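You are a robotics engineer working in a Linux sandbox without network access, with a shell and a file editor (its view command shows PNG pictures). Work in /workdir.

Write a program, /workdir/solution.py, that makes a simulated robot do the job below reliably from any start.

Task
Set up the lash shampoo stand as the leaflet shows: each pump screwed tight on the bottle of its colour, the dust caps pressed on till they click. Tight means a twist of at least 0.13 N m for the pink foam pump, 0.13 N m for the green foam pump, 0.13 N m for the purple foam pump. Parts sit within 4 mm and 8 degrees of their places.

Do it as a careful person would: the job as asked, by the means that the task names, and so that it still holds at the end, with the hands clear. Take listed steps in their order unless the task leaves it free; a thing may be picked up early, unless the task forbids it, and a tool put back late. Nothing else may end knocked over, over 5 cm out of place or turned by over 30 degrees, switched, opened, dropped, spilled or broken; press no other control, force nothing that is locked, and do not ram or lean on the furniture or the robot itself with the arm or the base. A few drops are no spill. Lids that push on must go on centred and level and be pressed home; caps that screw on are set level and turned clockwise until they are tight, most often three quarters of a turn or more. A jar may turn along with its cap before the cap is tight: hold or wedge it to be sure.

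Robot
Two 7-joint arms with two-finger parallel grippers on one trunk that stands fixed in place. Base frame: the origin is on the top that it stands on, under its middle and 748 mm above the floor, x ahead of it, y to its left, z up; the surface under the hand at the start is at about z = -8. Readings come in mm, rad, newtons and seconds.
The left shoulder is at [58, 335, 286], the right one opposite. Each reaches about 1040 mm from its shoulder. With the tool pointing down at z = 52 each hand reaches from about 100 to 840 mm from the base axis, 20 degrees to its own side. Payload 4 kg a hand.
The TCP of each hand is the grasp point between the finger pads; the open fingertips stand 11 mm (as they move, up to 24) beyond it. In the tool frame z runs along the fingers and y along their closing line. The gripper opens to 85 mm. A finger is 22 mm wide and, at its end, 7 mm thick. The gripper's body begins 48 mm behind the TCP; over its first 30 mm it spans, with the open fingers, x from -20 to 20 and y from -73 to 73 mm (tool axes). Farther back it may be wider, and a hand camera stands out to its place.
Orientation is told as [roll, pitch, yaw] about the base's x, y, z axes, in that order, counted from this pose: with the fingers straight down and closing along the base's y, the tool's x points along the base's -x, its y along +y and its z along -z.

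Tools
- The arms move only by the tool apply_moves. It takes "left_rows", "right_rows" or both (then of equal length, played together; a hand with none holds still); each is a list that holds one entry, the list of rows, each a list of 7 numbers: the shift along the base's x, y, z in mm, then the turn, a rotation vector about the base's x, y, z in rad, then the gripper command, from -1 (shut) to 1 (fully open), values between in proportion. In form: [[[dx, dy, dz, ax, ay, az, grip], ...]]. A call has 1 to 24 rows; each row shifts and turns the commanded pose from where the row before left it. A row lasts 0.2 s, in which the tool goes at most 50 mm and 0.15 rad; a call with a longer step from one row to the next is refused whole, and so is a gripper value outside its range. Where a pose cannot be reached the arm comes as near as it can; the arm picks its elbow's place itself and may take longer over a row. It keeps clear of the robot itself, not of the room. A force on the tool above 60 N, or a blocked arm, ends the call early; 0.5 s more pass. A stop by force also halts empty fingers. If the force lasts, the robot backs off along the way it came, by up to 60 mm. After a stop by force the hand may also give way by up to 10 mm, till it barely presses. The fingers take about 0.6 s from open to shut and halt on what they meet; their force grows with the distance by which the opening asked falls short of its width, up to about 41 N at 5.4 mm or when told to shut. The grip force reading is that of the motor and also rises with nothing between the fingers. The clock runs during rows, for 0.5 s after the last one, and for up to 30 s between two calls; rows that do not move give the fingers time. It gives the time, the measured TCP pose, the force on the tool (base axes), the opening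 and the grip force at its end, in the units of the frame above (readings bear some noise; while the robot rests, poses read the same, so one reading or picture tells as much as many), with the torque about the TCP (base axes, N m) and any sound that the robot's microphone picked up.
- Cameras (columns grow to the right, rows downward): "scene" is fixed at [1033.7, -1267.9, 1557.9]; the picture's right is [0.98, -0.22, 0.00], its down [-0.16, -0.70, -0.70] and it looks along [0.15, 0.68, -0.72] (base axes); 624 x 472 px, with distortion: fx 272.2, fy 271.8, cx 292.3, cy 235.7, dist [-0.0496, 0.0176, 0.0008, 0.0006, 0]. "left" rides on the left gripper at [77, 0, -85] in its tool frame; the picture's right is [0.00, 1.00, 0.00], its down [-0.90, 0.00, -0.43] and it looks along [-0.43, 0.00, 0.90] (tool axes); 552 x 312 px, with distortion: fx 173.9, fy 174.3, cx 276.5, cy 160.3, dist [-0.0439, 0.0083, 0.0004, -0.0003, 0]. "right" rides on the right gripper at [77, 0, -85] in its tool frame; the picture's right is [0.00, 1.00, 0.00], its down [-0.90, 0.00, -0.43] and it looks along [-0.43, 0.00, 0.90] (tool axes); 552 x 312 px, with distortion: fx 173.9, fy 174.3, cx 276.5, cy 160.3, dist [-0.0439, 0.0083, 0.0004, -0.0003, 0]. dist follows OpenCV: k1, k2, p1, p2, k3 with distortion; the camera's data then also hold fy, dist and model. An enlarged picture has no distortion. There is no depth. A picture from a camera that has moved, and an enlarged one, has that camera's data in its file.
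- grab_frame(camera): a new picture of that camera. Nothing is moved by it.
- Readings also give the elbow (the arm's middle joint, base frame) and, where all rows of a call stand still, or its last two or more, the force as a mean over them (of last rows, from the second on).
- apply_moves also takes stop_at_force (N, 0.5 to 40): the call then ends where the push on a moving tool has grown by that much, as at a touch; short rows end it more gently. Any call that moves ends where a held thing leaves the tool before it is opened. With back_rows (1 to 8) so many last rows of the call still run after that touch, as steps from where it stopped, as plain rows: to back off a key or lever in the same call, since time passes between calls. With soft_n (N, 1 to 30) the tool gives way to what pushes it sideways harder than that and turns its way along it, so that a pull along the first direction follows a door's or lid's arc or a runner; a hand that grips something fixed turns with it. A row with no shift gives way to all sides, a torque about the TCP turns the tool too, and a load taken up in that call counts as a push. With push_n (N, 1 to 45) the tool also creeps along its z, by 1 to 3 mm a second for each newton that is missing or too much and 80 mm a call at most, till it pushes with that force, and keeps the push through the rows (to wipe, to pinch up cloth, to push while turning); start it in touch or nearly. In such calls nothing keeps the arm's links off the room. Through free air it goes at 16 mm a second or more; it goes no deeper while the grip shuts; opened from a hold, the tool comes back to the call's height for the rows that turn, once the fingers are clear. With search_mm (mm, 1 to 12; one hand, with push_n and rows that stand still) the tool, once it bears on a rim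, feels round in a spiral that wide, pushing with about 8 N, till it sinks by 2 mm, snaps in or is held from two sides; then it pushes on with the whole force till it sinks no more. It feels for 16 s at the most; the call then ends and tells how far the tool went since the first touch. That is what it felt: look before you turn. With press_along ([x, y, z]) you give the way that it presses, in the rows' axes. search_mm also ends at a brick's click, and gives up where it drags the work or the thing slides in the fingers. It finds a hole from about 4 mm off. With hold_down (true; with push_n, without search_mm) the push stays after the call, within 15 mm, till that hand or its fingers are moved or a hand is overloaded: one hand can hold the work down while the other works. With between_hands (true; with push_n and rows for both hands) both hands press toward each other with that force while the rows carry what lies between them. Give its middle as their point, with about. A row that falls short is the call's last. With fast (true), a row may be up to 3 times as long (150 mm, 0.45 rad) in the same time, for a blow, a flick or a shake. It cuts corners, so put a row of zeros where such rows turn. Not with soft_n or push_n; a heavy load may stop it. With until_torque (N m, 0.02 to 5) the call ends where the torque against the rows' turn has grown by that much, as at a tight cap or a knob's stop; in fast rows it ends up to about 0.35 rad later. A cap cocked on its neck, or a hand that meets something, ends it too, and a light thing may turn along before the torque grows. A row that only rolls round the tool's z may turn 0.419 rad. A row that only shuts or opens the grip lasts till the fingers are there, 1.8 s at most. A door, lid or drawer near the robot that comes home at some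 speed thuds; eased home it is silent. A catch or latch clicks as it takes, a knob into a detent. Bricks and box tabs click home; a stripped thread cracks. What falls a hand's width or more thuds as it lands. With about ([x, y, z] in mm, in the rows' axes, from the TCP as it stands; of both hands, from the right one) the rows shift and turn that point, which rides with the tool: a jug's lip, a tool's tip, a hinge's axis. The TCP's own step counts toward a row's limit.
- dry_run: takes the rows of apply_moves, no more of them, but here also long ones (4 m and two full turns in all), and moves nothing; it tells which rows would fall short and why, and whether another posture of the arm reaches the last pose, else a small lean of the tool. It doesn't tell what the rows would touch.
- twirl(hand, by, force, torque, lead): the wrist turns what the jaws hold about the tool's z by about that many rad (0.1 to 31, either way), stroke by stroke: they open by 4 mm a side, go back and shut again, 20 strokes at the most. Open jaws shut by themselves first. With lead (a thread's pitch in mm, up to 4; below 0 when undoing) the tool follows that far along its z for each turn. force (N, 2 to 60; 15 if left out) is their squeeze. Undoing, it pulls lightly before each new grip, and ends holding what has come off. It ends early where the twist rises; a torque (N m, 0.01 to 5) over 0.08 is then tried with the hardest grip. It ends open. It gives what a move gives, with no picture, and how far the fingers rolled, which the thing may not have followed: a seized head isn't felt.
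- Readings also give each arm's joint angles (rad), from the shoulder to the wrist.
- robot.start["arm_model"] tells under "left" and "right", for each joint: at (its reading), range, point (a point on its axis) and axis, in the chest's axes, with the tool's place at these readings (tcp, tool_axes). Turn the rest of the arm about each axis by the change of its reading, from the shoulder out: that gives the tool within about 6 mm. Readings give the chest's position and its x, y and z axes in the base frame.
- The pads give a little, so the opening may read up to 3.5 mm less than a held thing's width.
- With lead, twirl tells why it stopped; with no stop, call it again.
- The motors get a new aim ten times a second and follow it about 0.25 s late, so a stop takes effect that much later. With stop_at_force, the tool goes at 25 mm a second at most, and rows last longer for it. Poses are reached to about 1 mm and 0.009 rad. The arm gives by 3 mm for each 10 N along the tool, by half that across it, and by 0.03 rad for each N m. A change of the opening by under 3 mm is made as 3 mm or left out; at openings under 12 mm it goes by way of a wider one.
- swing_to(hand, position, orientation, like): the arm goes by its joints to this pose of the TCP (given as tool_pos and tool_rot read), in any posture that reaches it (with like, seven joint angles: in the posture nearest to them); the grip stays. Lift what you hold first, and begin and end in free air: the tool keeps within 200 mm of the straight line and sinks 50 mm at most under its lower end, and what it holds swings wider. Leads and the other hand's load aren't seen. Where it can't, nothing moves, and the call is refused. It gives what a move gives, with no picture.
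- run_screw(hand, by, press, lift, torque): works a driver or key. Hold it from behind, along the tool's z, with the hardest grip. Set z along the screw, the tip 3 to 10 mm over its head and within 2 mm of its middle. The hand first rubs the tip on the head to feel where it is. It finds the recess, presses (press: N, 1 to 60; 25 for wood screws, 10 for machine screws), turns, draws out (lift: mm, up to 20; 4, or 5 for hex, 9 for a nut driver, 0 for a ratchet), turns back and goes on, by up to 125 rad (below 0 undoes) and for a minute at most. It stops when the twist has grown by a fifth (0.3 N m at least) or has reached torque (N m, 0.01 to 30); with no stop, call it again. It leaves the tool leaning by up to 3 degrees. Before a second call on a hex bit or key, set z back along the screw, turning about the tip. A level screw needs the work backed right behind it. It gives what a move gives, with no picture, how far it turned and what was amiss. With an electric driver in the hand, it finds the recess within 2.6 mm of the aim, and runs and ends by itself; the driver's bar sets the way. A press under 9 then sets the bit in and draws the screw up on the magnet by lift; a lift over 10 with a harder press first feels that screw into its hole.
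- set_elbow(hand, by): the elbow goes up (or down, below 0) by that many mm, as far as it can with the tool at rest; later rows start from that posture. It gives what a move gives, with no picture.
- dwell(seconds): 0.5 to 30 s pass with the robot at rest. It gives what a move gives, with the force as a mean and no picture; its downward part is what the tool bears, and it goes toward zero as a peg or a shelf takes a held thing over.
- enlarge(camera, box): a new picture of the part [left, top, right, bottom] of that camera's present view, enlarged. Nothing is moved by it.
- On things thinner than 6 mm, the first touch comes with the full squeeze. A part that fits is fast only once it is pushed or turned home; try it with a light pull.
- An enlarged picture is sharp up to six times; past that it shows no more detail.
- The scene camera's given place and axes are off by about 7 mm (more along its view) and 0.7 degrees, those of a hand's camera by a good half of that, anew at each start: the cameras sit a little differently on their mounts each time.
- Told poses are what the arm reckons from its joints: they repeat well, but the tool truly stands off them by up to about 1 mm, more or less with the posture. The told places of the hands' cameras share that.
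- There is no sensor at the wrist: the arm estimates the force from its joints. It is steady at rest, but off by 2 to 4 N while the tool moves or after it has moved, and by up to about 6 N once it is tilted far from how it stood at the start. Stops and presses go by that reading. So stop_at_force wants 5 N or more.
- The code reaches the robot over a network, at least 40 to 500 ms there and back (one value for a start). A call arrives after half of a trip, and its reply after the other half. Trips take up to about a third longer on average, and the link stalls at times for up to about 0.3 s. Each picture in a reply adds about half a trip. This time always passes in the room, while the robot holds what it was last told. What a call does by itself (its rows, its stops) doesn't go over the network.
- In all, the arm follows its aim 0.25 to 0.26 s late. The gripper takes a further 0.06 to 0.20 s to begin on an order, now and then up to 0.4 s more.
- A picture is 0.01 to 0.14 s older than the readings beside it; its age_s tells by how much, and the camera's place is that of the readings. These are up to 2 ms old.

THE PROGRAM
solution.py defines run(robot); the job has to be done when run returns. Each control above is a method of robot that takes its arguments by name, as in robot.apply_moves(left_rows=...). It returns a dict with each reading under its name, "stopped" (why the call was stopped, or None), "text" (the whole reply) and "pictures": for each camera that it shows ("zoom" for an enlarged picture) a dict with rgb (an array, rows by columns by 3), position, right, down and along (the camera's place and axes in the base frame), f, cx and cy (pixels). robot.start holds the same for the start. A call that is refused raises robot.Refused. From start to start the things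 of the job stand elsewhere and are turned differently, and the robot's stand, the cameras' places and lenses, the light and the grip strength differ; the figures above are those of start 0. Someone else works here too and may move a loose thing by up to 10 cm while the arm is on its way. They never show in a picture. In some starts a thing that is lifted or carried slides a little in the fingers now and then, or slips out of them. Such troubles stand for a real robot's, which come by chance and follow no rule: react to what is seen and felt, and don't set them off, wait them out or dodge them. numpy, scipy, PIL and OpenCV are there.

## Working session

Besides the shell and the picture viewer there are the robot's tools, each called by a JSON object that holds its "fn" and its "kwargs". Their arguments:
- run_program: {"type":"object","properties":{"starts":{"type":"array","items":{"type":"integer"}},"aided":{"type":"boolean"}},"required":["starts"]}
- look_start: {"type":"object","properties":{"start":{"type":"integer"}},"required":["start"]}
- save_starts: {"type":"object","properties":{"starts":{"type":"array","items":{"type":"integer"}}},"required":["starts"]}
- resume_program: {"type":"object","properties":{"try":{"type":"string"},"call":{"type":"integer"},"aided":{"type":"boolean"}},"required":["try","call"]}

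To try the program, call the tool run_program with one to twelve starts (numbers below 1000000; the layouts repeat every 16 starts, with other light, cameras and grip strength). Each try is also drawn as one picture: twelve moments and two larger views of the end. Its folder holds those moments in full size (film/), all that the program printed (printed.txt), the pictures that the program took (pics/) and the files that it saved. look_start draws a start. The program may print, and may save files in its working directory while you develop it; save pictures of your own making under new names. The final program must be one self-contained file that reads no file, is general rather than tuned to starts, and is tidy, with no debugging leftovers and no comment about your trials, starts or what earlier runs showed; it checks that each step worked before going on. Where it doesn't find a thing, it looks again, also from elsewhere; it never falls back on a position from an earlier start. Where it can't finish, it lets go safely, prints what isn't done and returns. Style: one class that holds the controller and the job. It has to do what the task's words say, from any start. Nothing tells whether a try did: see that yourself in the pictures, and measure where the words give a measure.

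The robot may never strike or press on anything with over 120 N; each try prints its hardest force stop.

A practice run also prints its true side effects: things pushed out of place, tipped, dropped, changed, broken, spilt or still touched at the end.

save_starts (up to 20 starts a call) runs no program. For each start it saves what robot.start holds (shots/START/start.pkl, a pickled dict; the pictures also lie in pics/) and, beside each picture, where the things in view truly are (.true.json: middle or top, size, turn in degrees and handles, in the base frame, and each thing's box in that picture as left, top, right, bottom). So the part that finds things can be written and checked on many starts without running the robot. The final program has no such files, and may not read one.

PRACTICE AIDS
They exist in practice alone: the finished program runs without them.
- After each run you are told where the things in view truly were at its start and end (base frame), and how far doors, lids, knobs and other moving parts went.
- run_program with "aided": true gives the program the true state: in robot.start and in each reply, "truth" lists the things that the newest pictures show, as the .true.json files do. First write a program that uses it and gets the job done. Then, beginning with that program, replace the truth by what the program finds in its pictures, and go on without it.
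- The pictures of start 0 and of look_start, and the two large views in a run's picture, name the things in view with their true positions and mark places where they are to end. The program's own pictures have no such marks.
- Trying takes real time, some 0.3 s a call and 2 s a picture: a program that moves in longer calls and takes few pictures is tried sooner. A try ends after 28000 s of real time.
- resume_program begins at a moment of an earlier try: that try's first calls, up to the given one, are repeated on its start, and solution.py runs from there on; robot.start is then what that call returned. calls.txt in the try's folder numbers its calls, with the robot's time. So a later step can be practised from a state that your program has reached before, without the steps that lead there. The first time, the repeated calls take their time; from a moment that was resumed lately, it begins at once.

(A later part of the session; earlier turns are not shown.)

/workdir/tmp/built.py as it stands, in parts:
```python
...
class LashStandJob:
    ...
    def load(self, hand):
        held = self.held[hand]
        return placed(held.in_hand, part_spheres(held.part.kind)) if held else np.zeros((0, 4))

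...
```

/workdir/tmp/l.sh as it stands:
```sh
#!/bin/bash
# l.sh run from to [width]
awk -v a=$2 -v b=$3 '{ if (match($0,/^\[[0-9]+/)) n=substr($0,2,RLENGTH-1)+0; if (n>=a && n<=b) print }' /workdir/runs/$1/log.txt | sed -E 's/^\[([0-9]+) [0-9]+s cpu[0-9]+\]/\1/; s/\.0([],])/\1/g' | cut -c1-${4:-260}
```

```bash
cd /workdir && cat > tmp/t2.py <<'E'
import pickle,numpy as np
np.set_printoptions(precision=2,suppress=True,linewidth=220)
D=pickle.load(open('/workdir/tmp/c1.pkl','rb'))+pickle.load(open('/workdir/tmp/c2.pkl','rb'))
def ev(v): t=v['table'].astype(np.float32); return t[:,38:43].mean(1)-t.mean(1)
def without(c,w):
    tot=0;n=0
    for v in c['per']:
        e=ev(v); far=np.abs(np.sin(v['ang'][:,None]-np.radians(np.arange(0,180,15))))>w
        k=(e@far).argmin(); tot+=e@far[:,k]; n+=far[:,k].sum()
    return tot/(n+20)
def bins(c,B,agg):
    r=[]
    for v in c['per']:
        e=ev(v); w=np.cos(v['ang'][:,None]-np.radians(np.arange(0,180,30)))**B; r.append(agg(e@w/(w.sum(0)+2)))
    return np.mean(r) if r else 0
def minview(c):
    r=[ev(v).mean() for v in c['per'] if len(v['ang'])>25]; return np.percentile(r,20) if r else 0
F=dict(s=lambda c:c['s'],w3=lambda c:without(c,.3),w5=lambda c:without(c,.5),w7=lambda c:without(c,.7),b8=lambda c:bins(c,8,np.min),b4=lambda c:bins(c,4,np.min),bm=lambda c:bins(c,12,lambda x:np.sort(x)[:3].mean()),mv=minview)
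for kind in('cap','brush'):
  for tags in(('rec','search2'),('search4',),('search32','search30','search31')):
   for lying in (0,1):
    C=[c for c in D if c['kind']==kind and c['tag'] in tags and (abs(c['pose'][2,2])<.9)==lying]
    P=[c for c in C if c['err']<7]; N=[c for c in C if c['err']>25 and c['other']>5]
    print(kind,tags,'lying' if lying else 'up',len(P),len(N))
    for k,f in F.items():
        if kind=='brush' and k not in('s','w3','mv'): continue
        p=np.sort([f(c) for c in P]); n=-np.sort([-f(c) for c in N]); print('  ',k,p[:6],'med %.2f'%np.median(p) if len(p) else '','|',n[:8])
E
python3 tmp/t2.py
```

```text
cap ('rec', 'search2') up 134 51
   s [0.18 0.19 0.19 0.19 0.23 0.24] med 0.30 | [0.16 0.13 0.1  0.08 0.07 0.07 0.06 0.06]
   w3 [0.11 0.15 0.15 0.15 0.18 0.19] med 0.27 | [0.06 0.05 0.04 0.03 0.03 0.02 0.02 0.02]
   w5 [0.1  0.11 0.11 0.11 0.16 0.17] med 0.25 | [0.06 0.03 0.03 0.03 0.03 0.02 0.02 0.02]
   w7 [0.08 0.09 0.09 0.09 0.13 0.13] med 0.21 | [0.06 0.02 0.02 0.02 0.02 0.01 0.01 0.01]
   b8 [0.07 0.07 0.07 0.07 0.1  0.11] med 0.23 | [0.1  0.02 0.01 0.01 0.01 0.01 0.01 0.01]
   b4 [0.1  0.11 0.11 0.13 0.15 0.15] med 0.26 | [0.13 0.03 0.03 0.03 0.03 0.02 0.02 0.02]
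   bm [0.1  0.13 0.13 0.13 0.15 0.16] med 0.26 | [0.1  0.03 0.03 0.03 0.02 0.02 0.02 0.02]
   mv [0.19 0.22 0.22 0.22 0.23 0.24] med 0.33 | [0.08 0.06 0.05 0.05 0.05 0.05 0.05 0.05]
cap ('rec', 'search2') lying 5 45
   s [0.21 0.21 0.25 0.26 0.26] med 0.25 | [0.29 0.28 0.28 0.27 0.27 0.27 0.26 0.26]
   w3 [0.1  0.12 0.16 0.19 0.21] med 0.16 | [0.07 0.07 0.06 0.06 0.05 0.05 0.05 0.04]
   w5 [0.09 0.15 0.17 0.18 0.21] med 0.17 | [0.07 0.07 0.05 0.04 0.04 0.04 0.04 0.04]
   w7 [0.09 0.16 0.17 0.18 0.21] med 0.17 | [0.08 0.08 0.05 0.04 0.04 0.04 0.03 0.03]
   b8 [0.1  0.13 0.17 0.19 0.19] med 0.17 | [0.06 0.06 0.06 0.06 0.04 0.04 0.03 0.03]
   b4 [0.12 0.18 0.21 0.21 0.24] med 0.21 | [0.07 0.07 0.06 0.06 0.06 0.05 0.05 0.05]
   bm [0.11 0.14 0.18 0.19 0.2 ] med 0.18 | [0.06 0.06 0.05 0.05 0.05 0.04 0.04 0.03]
   mv [0.2  0.2  0.24 0.26 0.28] med 0.24 | [0.41 0.41 0.41 0.41 0.4  0.4  0.4  0.39]
cap ('search4',) up 18 98
   s [0.2  0.21 0.22 0.25 0.25 0.25] med 0.27 | [0.19 0.18 0.16 0.16 0.16 0.15 0.15 0.15]
   w3 [0.14 0.15 0.16 0.18 0.19 0.21] med 0.25 | [0.16 0.14 0.13 0.12 0.1  0.09 0.09 0.09]
   w5 [0.14 0.15 0.15 0.16 0.17 0.19] med 0.23 | [0.16 0.11 0.1  0.09 0.09 0.08 0.08 0.07]
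   w7 [0.11 0.12 0.12 0.13 0.17 0.18] med 0.20 | [0.14 0.08 0.07 0.07 0.06 0.06 0.06 0.05]
   b8 [0.07 0.1  0.11 0.16 0.17 0.18] med 0.19 | [0.16 0.12 0.1  0.07 0.07 0.05 0.04 0.04]
   b4 [0.12 0.13 0.15 0.19 0.19 0.21] med 0.22 | [0.17 0.15 0.14 0.11 0.11 0.1  0.1  0.09]
   bm [0.12 0.12 0.15 0.17 0.18 0.2 ] med 0.21 | [0.16 0.13 0.13 0.12 0.11 0.11 0.09 0.08]
   mv [0.18 0.18 0.21 0.22 0.22 0.23] med 0.25 | [0.41 0.26 0.23 0.21 0.21 0.19 0.19 0.18]
cap ('search4',) lying 4 273
   s [0.2  0.25 0.27 0.29] med 0.26 | [0.24 0.23 0.22 0.2  0.2  0.19 0.19 0.19]
   w3 [0.15 0.18 0.24 0.25] med 0.21 | [0.29 0.21 0.16 0.14 0.14 0.13 0.12 0.12]
   w5 [0.14 0.16 0.22 0.24] med 0.19 | [0.29 0.21 0.16 0.14 0.13 0.13 0.13 0.12]
   w7 [0.12 0.12 0.2  0.23] med 0.16 | [0.29 0.16 0.14 0.14 0.1  0.1  0.09 0.09]
   b8 [0.11 0.12 0.2  0.21] med 0.16 | [0.22 0.22 0.19 0.18 0.14 0.14 0.11 0.11]
   b4 [0.13 0.15 0.22 0.26] med 0.18 | [0.28 0.25 0.25 0.24 0.2  0.15 0.15 0.15]
   bm [0.14 0.15 0.21 0.21] med 0.18 | [0.25 0.21 0.19 0.18 0.15 0.13 0.13 0.12]
   mv [0.17 0.2  0.21 0.27] med 0.20 | [0.71 0.5  0.46 0.44 0.39 0.33 0.33 0.31]
cap ('search32', 'search30', 'search31') up 36 90
   s [0.18 0.25 0.26 0.26 0.26 0.26] med 0.31 | [0.09 0.09 0.08 0.08 0.08 0.08 0.08 0.07]
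   w3 [0.17 0.18 0.2  0.22 0.24 0.24] med 0.27 | [0.06 0.05 0.05 0.05 0.05 0.04 0.04 0.04]
   w5 [0.15 0.16 0.18 0.21 0.21 0.22] med 0.25 | [0.05 0.05 0.04 0.03 0.03 0.03 0.03 0.03]
   w7 [0.12 0.13 0.17 0.18 0.18 0.19] med 0.23 | [0.03 0.02 0.02 0.02 0.02 0.02 0.02 0.02]
   b8 [0.09 0.12 0.15 0.15 0.15 0.16] med 0.20 | [0.04 0.04 0.03 0.02 0.01 0.01 0.01 0.01]
   b4 [0.11 0.14 0.18 0.18 0.18 0.19] med 0.22 | [0.05 0.05 0.05 0.05 0.04 0.04 0.03 0.03]
   bm [0.11 0.14 0.18 0.18 0.18 0.19] med 0.22 | [0.05 0.05 0.05 0.04 0.04 0.03 0.03 0.03]
   mv [0.17 0.17 0.17 0.18 0.18 0.21] med 0.26 | [0.16 0.14 0.12 0.11 0.1  0.1  0.09 0.07]
cap ('search32', 'search30', 'search31') lying 0 0
   s []  | []
   w3 []  | []
   w5 []  | []
   w7 []  | []
   b8 []  | []
   b4 []  | []
   bm []  | []
   mv []  | []
brush ('rec', 'search2') up 58 68
   s [0.36 0.37 0.37 0.4  0.4  0.4 ] med 0.46 | [0.09 0.08 0.08 0.08 0.08 0.07 0.07 0.07]
   w3 [0.1  0.22 0.22 0.22 0.23 0.24] med 0.36 | [0.04 0.04 0.04 0.04 0.04 0.03 0.03 0.03]
   mv [0.33 0.33 0.34 0.39 0.39 0.4 ] med 0.51 | [0.09 0.07 0.07 0.07 0.07 0.07 0.07 0.06]
brush ('rec', 'search2') lying 20 41
   s [0.2  0.21 0.21 0.22 0.22 0.23] med 0.25 | [0.21 0.19 0.18 0.17 0.16 0.15 0.15 0.15]
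   w3 [0.03 0.06 0.06 0.06 0.06 0.08] med 0.09 | [0.1  0.07 0.06 0.06 0.05 0.05 0.05 0.05]
   mv [0.17 0.18 0.2  0.2  0.2  0.22] med 0.24 | [0.23 0.21 0.21 0.21 0.2  0.18 0.18 0.18]
brush ('search4',) up 1 17
   s [0.49] med 0.49 | [0.14 0.12 0.1  0.08 0.07 0.07 0.06 0.06]
   w3 [0.31] med 0.31 | [0.07 0.04 0.04 0.04 0.03 0.02 0.01 0.01]
   mv [0.44] med 0.44 | [0.14 0.14 0.1  0.08 0.06 0.05 0.04 0.04]
brush ('search4',) lying 7 101
   s [0.18 0.2  0.23 0.27 0.29 0.32] med 0.27 | [0.19 0.19 0.17 0.16 0.16 0.13 0.13 0.13]
   w3 [0.08 0.12 0.13 0.2  0.28 0.28] med 0.20 | [0.13 0.08 0.08 0.08 0.07 0.07 0.07 0.06]
   mv [0.11 0.15 0.17 0.24 0.27 0.28] med 0.24 | [0.33 0.31 0.31 0.28 0.27 0.25 0.25 0.24]
brush ('search32', 'search30', 'search31') up 0 0
   s []  | []
   w3 []  | []
   mv []  | []
brush ('search32', 'search30', 'search31') lying 0 0
   s []  | []
   w3 []  | []
   mv []  | []
```

```bash
cd /workdir && python3 - <<'E'
src=open('/workdir/tmp/t2.py').read(); exec(src[:src.index("for kind in")])
f=lambda c:c['s']*np.clip(bins(c,4,np.min)/0.11,.3,1.25)
for tags in(('rec','search2'),('search4',)):
    C=[c for c in D if c['kind']=='cap' and c['tag'] in tags]
    P=sorted([c for c in C if c['err']<7],key=f)[:8]; N=sorted([c for c in C if c['err']>=7 and c['other']>5],key=lambda c:-f(c))[:12]
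    for c in P+N: print(c['run'],c['n'],c['tag'],f"{f(c):.2f} s {c['s']:.2f} err {c['err']:.0f} other {c['other']:.0f}",c['pose'][:3,3].round(),f"{c['pose'][2,2]:.1f}",[(v['id'],len(v['ang'])) for v in c['per']])
    print()
C=[c for c in D if c['kind']=='brush' and c['tag']=='rec' and c['pose'][2,2]<.9]
for c in C: print(c['run'],c['n'],c['tag'],f"s {c['s']:.2f} err {c['err']:.0f} other {c['other']:.0f}",c['pose'][:3,3].round(),f"{c['pose'][2,2]:.1f}",[(v['id'],len(v['ang'])) for v in c['per']])
E
```

```text
035_start94 860 rec 0.18 s 0.19 err 1 other 62 [641.  67.  -9.] 1.0 [(858, 47), (860, 81)]
035_start94 860 rec 0.18 s 0.19 err 2 other 62 [641.  67.  -9.] 1.0 [(858, 47), (860, 81)]
035_start94 860 search2 0.18 s 0.19 err 2 other 62 [641.  67.  -9.] 1.0 [(858, 47), (860, 81)]
034_start71 891 rec 0.21 s 0.18 err 4 other 127 [509. 667.  -1.] 1.0 [(889, 33), (891, 53)]
035_start92 2023 rec 0.23 s 0.21 err 1 other 115 [ 380. -191.   18.] 0.0 [(2021, 59), (2023, 84)]
035_start94 926 rec 0.26 s 0.21 err 2 other 13 [605.  38.  11.] -0.0 [(924, 58), (926, 73)]
034_start72 148 rec 0.29 s 0.23 err 1 other 16 [736. 171.  -3.] 1.0 [(146, 83), (148, 76)]
034_start71 840 rec 0.30 s 0.24 err 1 other 127 [490. 667.   1.] 1.0 [(838, 62), (840, 62)]
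035_start88 1252 rec 0.18 s 0.28 err 240 other 100 [326. 168.  10.] 0.1 [(1248, 32), (1252, 31)]
035_start88 1261 rec 0.12 s 0.29 err 240 other 101 [326. 168.   9.] 0.1 [(1257, 30), (1261, 31)]
035_start92 1980 search2 0.11 s 0.10 err 200 other 127 [656. 136.  -5.] 1.0 [(1978, 23)]
035_start88 1245 rec 0.11 s 0.27 err 239 other 101 [326. 168.  10.] 0.2 [(1243, 31), (1245, 32)]
035_start88 1245 search2 0.10 s 0.26 err 239 other 101 [326. 168.  10.] 0.2 [(1245, 32), (1243, 31)]
035_start88 1279 rec 0.09 s 0.28 err 240 other 101 [326. 168.   9.] 0.2 [(1275, 32), (1279, 31)]
035_start92 1980 search2 0.08 s 0.15 err 154 other 127 [660. 122.  13.] 0.0 [(1978, 68), (1980, 30)]
035_start88 1288 rec 0.08 s 0.27 err 239 other 101 [326. 168.   9.] 0.2 [(1284, 32), (1288, 31)]
035_start92 1980 rec 0.08 s 0.14 err 155 other 127 [687. 142.  14.] -0.0 [(1978, 68), (1980, 30)]
035_start88 1297 rec 0.08 s 0.27 err 238 other 100 [326. 168.   8.] 0.2 [(1293, 32), (1297, 30)]
035_start88 1270 rec 0.08 s 0.26 err 239 other 100 [325. 167.   9.] 0.2 [(1266, 32), (1270, 31)]
035_start94 860 search2 0.06 s 0.10 err 31 other 66 [637.  54.   4.] 0.1 [(860, 78), (858, 58)]

035_start88 1241 search4 0.23 s 0.20 err 4 other -2 [430. -36.  98.] 1.0 [(1239, 58), (1233, 52), (1241, 60), (1236, 61)]
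035_start90 1059 search4 0.25 s 0.20 err 2 other 127 [ 692. -115.   14.] 0.0 [(1055, 76), (1051, 60), (1059, 83), (1053, 73)]
035_start84 1045 search4 0.27 s 0.21 err 2 other -14 [551. 149. 103.] 1.0 [(1039, 40), (1045, 77), (1043, 78), (1041, 75)]
035_start88 1197 search4 0.27 s 0.22 err 1 other -14 [421.  18.  97.] 1.0 [(1190, 63)]
034_start71 832 search4 0.27 s 0.25 err 1 other 127 [489. 667.   1.] 1.0 [(832, 43), (830, 40), (827, 32), (825, 41)]
035_start92 1872 search4 0.30 s 0.25 err 1 other 127 [685. -60.  12.] 0.0 [(1869, 52), (1865, 75), (1867, 84), (1872, 75)]
034_start65 175 search4 0.31 s 0.25 err 3 other 22 [676. 142.  -1.] 1.0 [(175, 59)]
035_start92 1872 search4 0.31 s 0.25 err 0 other -14 [508. -37. 101.] 1.0 [(1869, 72), (1865, 56), (1872, 75), (1867, 79)]
035_start88 1128 search4 0.25 s 0.20 err 283 other 104 [731.  33.   7.] 0.0 [(1120, 72), (1125, 84), (1122, 75), (1128, 84)]
035_start90 1059 search4 0.23 s 0.19 err 319 other 17 [ 419. -111.   35.] 1.0 [(1053, 26)]
035_start88 1197 search4 0.23 s 0.19 err 58 other 11 [431.  -2. 115.] 0.2 [(1195, 72), (1190, 68)]
035_start88 1241 search4 0.23 s 0.19 err 197 other 38 [430. 155.   8.] 0.0 [(1236, 71), (1241, 51), (1233, 47), (1239, 40)]
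035_start84 999 search4 0.21 s 0.17 err 255 other 127 [332. 178.  46.] 0.2 [(997, 58)]
035_start84 999 search4 0.20 s 0.18 err 208 other 127 [745. 161.  10.] 0.1 [(997, 74), (999, 60)]
035_start94 922 search4 0.20 s 0.16 err 189 other 8 [528. -78.  28.] 1.0 [(920, 74)]
035_start88 1241 search4 0.20 s 0.24 err 218 other 101 [300. 174.  96.] -0.1 [(1241, 53), (1239, 62)]
035_start92 1990 search4 0.19 s 0.15 err 102 other 127 [ 744. -112.   16.] 0.2 [(1983, 75)]
034_start71 900 search4 0.18 s 0.15 err 296 other 90 [718. 849.  21.] -0.0 [(897, 75)]
035_start81 1221 search4 0.17 s 0.14 err 275 other 127 [559. 243.  46.] -0.0 [(1218, 47)]
035_start90 1059 search4 0.17 s 0.14 err 159 other 127 [ 684. -233.  124.] 0.0 [(1055, 35)]

035_start92 2205 rec s 0.22 err 6 other 127 [ 171. -241.    2.] 0.1 [(2203, 120), (2205, 124)]
035_start92 2205 rec s 0.26 err 7 other 127 [ 173. -242.   -2.] 0.1 [(2203, 112), (2205, 117)]
035_start92 2227 rec s 0.25 err 3 other 127 [ 168. -253.    4.] 0.0 [(2224, 119), (2227, 118)]
035_start92 2264 rec s 0.08 err 22 other 127 [ 214. -140.   21.] 0.0 [(2262, 117), (2264, 123)]
035_start92 2264 rec s 0.26 err 5 other 127 [ 207. -150.    3.] 0.0 [(2262, 117), (2264, 116)]
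035_start92 2301 rec s 0.26 err 7 other 127 [ 222. -144.   14.] -0.1 [(2298, 119), (2301, 121)]
035_start92 2318 rec s 0.27 err 7 other 127 [ 219. -141.   16.] -0.1 [(2315, 119), (2318, 123)]
035_start92 2348 rec s 0.16 err 14 other 127 [ 346. -125.    4.] -0.1 [(2346, 116), (2348, 110)]
035_start92 2348 rec s 0.22 err 5 other 127 [ 354. -124.   12.] -0.1 [(2346, 119), (2348, 125)]
035_start92 2358 rec s 0.21 err 3 other 127 [ 355. -119.   14.] -0.1 [(2356, 119), (2358, 124)]
035_start92 2645 rec s 0.29 err 1 other 127 [728. 126.   6.] 0.1 [(2643, 117), (2645, 123)]
035_start94 1202 rec s 0.23 err 3 other 77 [ 227. -326.   -2.] 0.1 [(1200, 123), (1202, 120)]
035_start94 1293 rec s 0.27 err 0 other 76 [ 466. -135.   -3.] 0.0 [(1291, 119), (1293, 122)]
035_start81 1295 rec s 0.23 err 4 other 29 [ 273. -193.    7.] 0.0 [(1293, 117), (1295, 125)]
035_start81 1366 rec s 0.31 err 1 other 116 [340. -62.   1.] 0.0 [(1364, 117), (1366, 120)]
```

```bash
cd /workdir && tmp/l.sh 035_start92 2182 2743 200 | grep -v "F'\]" | grep -v -E "no way|locate|stand moved [01]\." | head -90
```

```text
2182  FORCED DROP brush [ 220.7 -247.2  143.5] [-0. -0.  1.]
2183     ! ['heard: thud'] [222.7, -245.3, 152] [1.9, -4.8, -1.5]
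Setback: the brush slipped out of the fingers.
2184 back_off
2185 == install brush
2200  search brush 4 [(0.29, [208, -196, 8], 0.0), (0.16, [173, -246, 5], 0.1), (0.13, [402, -334, 4], -0.0), (0.12, [326, -411, 4], -0.0)] TRUE [([202, -204, 7], 88), ([496, 100, 52], 1)]
2200  search brush 4 [(0.19, [204, -200, 5], -0.1), (0.1, [411, -316, 10], -0.1), (0.08, [397, -187, 11], 0.1), (0.08, [363, -363, 11], -0.2)] TRUE [([202, -204, 7], 88), ([496, 100, 52], 1)]
2205  recognise brush 4.0 [2203, 2205] True 0.21 col 1.00 std 1.00 [ 204.4 -193.4    8.7] moved [-3.1  2.8  0.8] err [-3.1  2.6  0.6] tilt 84/88 yaw -35.0
2205  search brush 2 [(0.26, [206, -193, 1], 0.1), (0.14, [170, -243, 6], 0.0), (0.12, [167, -183, 4], 0.1), (0.05, [238, -250, 5], 0.1)] TRUE [([202, -204, 7], 88)]
2205  recognise brush 2.0 [2203, 2205] True 0.26 col 1.00 std 1.00 [ 205.8 -193.2    1.4] moved [ 0.1 -0.1  0.2] err [-1.7  2.7 -6.1] tilt 87/88 yaw -35.0
2205 nudge brush
2216  back_off
2227  recognise brush 4.0 [2224, 2227] True 0.23 col 1.00 std 1.00 [ 197.4 -202.     5.1] moved [-2.8 -4.4  3.1] err [-1.8  1.6 -1.7] tilt 91/88 yaw -33.0
2227  search brush 2 [(0.23, [197, -202, 5], -0.0), (0.19, [167, -253, 3], -0.1), (0.07, [172, -179, -3], 0.0), (0.07, [228, -172, 63], 1.0)] TRUE [([194, -212, 7], 88)]
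2227 grasp left st62 sl90 side-1 d25 c3.9 [ 0.  0. 85.]
2237 confirm 0.24 moved [-0.5 -0.2 -0.2] err [-2.2  1.4 -1.8] tilt 91/88 yaw -33.0
2243 jaws 1.0 10.2 50.3
2247 hold slid 41.5 scores 0.05 0.26 w 9.9 err [ -1.   -2.9 -24.3] tilt 114/88 yaw -35.0
2247 carry left
2247 set_down left
2250  hold slid 24.6 scores -0.02 0.32 w 9.9 err [-3.6 -1.8 -4.3] tilt 93/64 yaw -98.0
2252  let_go left
2264  recognise brush 4.0 [2262, 2264] False 0.08 col 1.00 std 0.50 [ 268.6 -118.7   23.5] moved [2.4 7.  1. ] err [ 5.5 13.8 16.1] tilt 88/88 yaw -80.0
2264  search brush 2 [(0.26, [263, -129, 4], 0.0), (0.11, [306, -101, 1], -0.0), (0.09, [250, -100, -1], -0.0), (0.07, [278, -169, 52], 1.0)] TRUE [([254, -136, 7], 88)]
2264  recognise brush 2.0 [2262, 2264] True 0.26 col 1.00 std 1.00 [ 262.6 -129.4    4.2] moved [0. 0. 0.] err [-0.6  3.2 -3.1] tilt 89/88 yaw -80.0
2264 grasp left st62 sl90 side1 d25 c4.2 [ 0.  0. 85.]
2274 confirm 0.20 moved [-1.9 -1.2  1. ] err [-2.4  2.  -2.1] tilt 89/88 yaw -80.0
2280 jaws 1.0 10.2 50.4
2284 hold slid 2.4 scores 0.16 0.21 w 9.9 err [-1.4 -0.4 -0.9] tilt 90/88 yaw -76.0
2284 carry left
2284 set_down left
2287  hold slid 1.8 scores 0.26 0.28 w 9.9 err [ 0.3 -0.1  0.1] tilt 90/89 yaw -72.0
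2292  let_go left
2301  recognise brush 4.0 [2298, 2301] True 0.26 col 1.00 std 1.00 [ 276.1 -121.6    9.6] moved [-1.8  1.1  0.7] err [-0.9  2.7  3.5] tilt 95/88 yaw -75.0
2301  search brush 2 [(0.26, [276, -122, 6], 0.0), (0.16, [220, -145, 3], -0.1), (0.09, [256, -130, 55], 1.0), (0.06, [344, -139, 1], 0.2)] TRUE [([268, -128, 7], 88)]
2301 grasp left st62 sl90 side1 d25 c3.1 [ 0.  0. 85.]
2305 confirm 0.22 moved [ 0.7 -0.2 -0.4] err [-0.3  2.7  3.1] tilt 95/88 yaw -75.0
2311 jaws 1.0 0.0 39.6
Setback: the fingers did not close on the brush.
2311 back_off
2312     ! ['stopped in row 3 (left hand): the held thing left the tool'] [284.9, -118.5, 63] [2, -4.9, -0.3]
2312 == install brush
2318  recognise brush 4.0 [2315, 2318] True 0.28 col 1.00 std 1.00 [ 273.8 -119.6   10.2] moved [-3.   2.2  1. ] err [-1.2  1.9  4.4] tilt 97/88 yaw 132.0
2318  search brush 2 [(0.25, [274, -120, 6], -0.0), (0.16, [218, -142, 5], -0.1), (0.15, [328, -124, 2], 0.0), (0.11, [263, -126, 64], 1.0)] TRUE [([266, -125, 7], 88)]
2318 grasp left st62 sl45 side-1 d25 c7.1 [ 0.  0. 85.]
2324 confirm 0.20 moved [-0.2 -0.6  0.2] err [-1.5  1.5  4.6] tilt 97/88 yaw 132.0
2330 jaws 1.0 10.2 49.8
2334 hold slid 27.5 scores 0.14 0.24 w 10.2 err [ 9.3  3.2 -2.6] tilt 121/88 yaw 130.0
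2334 carry left
2334 set_down left
2338  hold slid 1.2 scores 0.30 0.32 w 10.2 err [-10.9  -0.5   3.3] tilt 90/57 yaw -12.0
2340  let_go left
2348  recognise brush 4.0 [2346, 2348] True 0.22 col 1.00 std 1.00 [ 288.9 -124.3    7.6] moved [ 5.9 -4.4  3.2] err [-7.3 -4.1 -1.6] tilt 94/92 yaw -99.0
2348  search brush 2 [(0.22, [295, -124, 8], -0.1), (0.12, [358, -127, 3], -0.1), (0.08, [281, -175, 60], 1.0), (0.06, [236, -115, 5], 0.1)] TRUE [([306, -120, 10], 92)]
2348  recognise brush 2.0 [2346, 2348] True 0.23 col 1.00 std 1.00 [ 295.7 -124.2    8.8] moved [0.5 0.1 0.3] err [-0.5 -4.1 -0.7] tilt 93/92 yaw -99.0
2348 grasp left st62 sl90 side1 d25 c3.1 [ 0.  0. 85.]
2352 confirm 0.16 moved [-0.6  1.8 -0.3] err [-1.1 -2.3 -1. ] tilt 93/92 yaw -99.0
Setback: the brush is no longer where it was.
2352 back_off
2353 == install brush
2358  recognise brush 4.0 [2356, 2358] True 0.21 col 1.00 std 1.00 [ 296.  -117.4    9.5] moved [0.3 6.8 0.7] err [-0.2  2.3  0.2] tilt 94/92 yaw -99.0
2358  search brush 2 [(0.19, [295, -117, 8], -0.1), (0.15, [355, -116, 3], 0.1), (0.14, [272, -71, 5], -0.0), (0.1, [316, -129, 61], 1.0)] TRUE [([306, -120, 10], 92)]
2358 grasp left st62 sl45 side1 d25 c7.4 [ 0.  0. 85.]
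2363 confirm 0.31 moved [ 0.2 -2.1  1. ] err [0.  0.4 1.2] tilt 94/92 yaw -99.0
2369 jaws 1.0 10.2 49.9
2373 hold slid 10.0 scores 0.18 0.26 w 10.2 err [-1.2 -0.2 -2.4] tilt 88/92 yaw -105.0
2373 carry left
2379  hold slid 1.2 scores 0.26 0.29 w 10.2 err [-2.4 -1.3  1.5] tilt 0/4 yaw 21.0
2380 insert left
2387  hold slid 1.4 scores 0.27 0.28 w 10.2 err [-1.5 -1.7  1.7] tilt 1/3 yaw 21.0
2419  hold slid 0.9 scores 0.28 0.28 w 10.2 err [-2.3 -2.2  2.4] tilt 1/5 yaw 21.0
2450  hold slid 1.1 scores 0.28 0.28 w 10.2 err [-2.6 -2.8  2.7] tilt 1/6 yaw 21.0
2482  hold slid 0.7 scores 0.23 0.24 w 10.2 err [-3.3 -2.4  3.6] tilt 1/7 yaw 21.0
Setback: the brush did not go in.
2501 back_off
2502 == install brush
2502 carry left
2505  hold slid 1.0 scores 0.15 0.19 w 9.9 err [-4.5 -2.7  4.1] tilt 0/7 yaw 20.0
2506 insert left
2513  hold slid 0.8 scores 0.22 0.25 w 9.9 err [-4.8 -2.6  3.4] tilt 0/7 yaw 20.0
2545  hold slid 0.3 scores 0.26 0.27 w 9.9 err [-4.7 -4.   3.6] tilt 0/9 yaw 19.0
2575  hold slid 0.6 scores 0.28 0.31 w 9.9 err [-5.9 -4.1  3.9] tilt 0/9 yaw 20.0
2608  hold slid 1.2 scores 0.14 0.20 w 9.9 err [-5.9 -4.9  2.2] tilt 0/11 yaw 19.0
Setback: the brush did not go in.
2627 back_off
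2628 == install brush
2628 set_down left
2633  hold slid 0.7 scores 0.17 0.21 w 9.9 err [-1.6 -1.5 -7.9] tilt 90/101 yaw -90.0
2636  let_go left
2645  recognise brush 4.0 [2643, 2645] True 0.28 col 1.00 std 1.00 [685.7  85.    9.4] moved [2.2 1.5 0.7] err [-0.3 -1.1 -0.2] tilt 87/86 yaw -25.0
```

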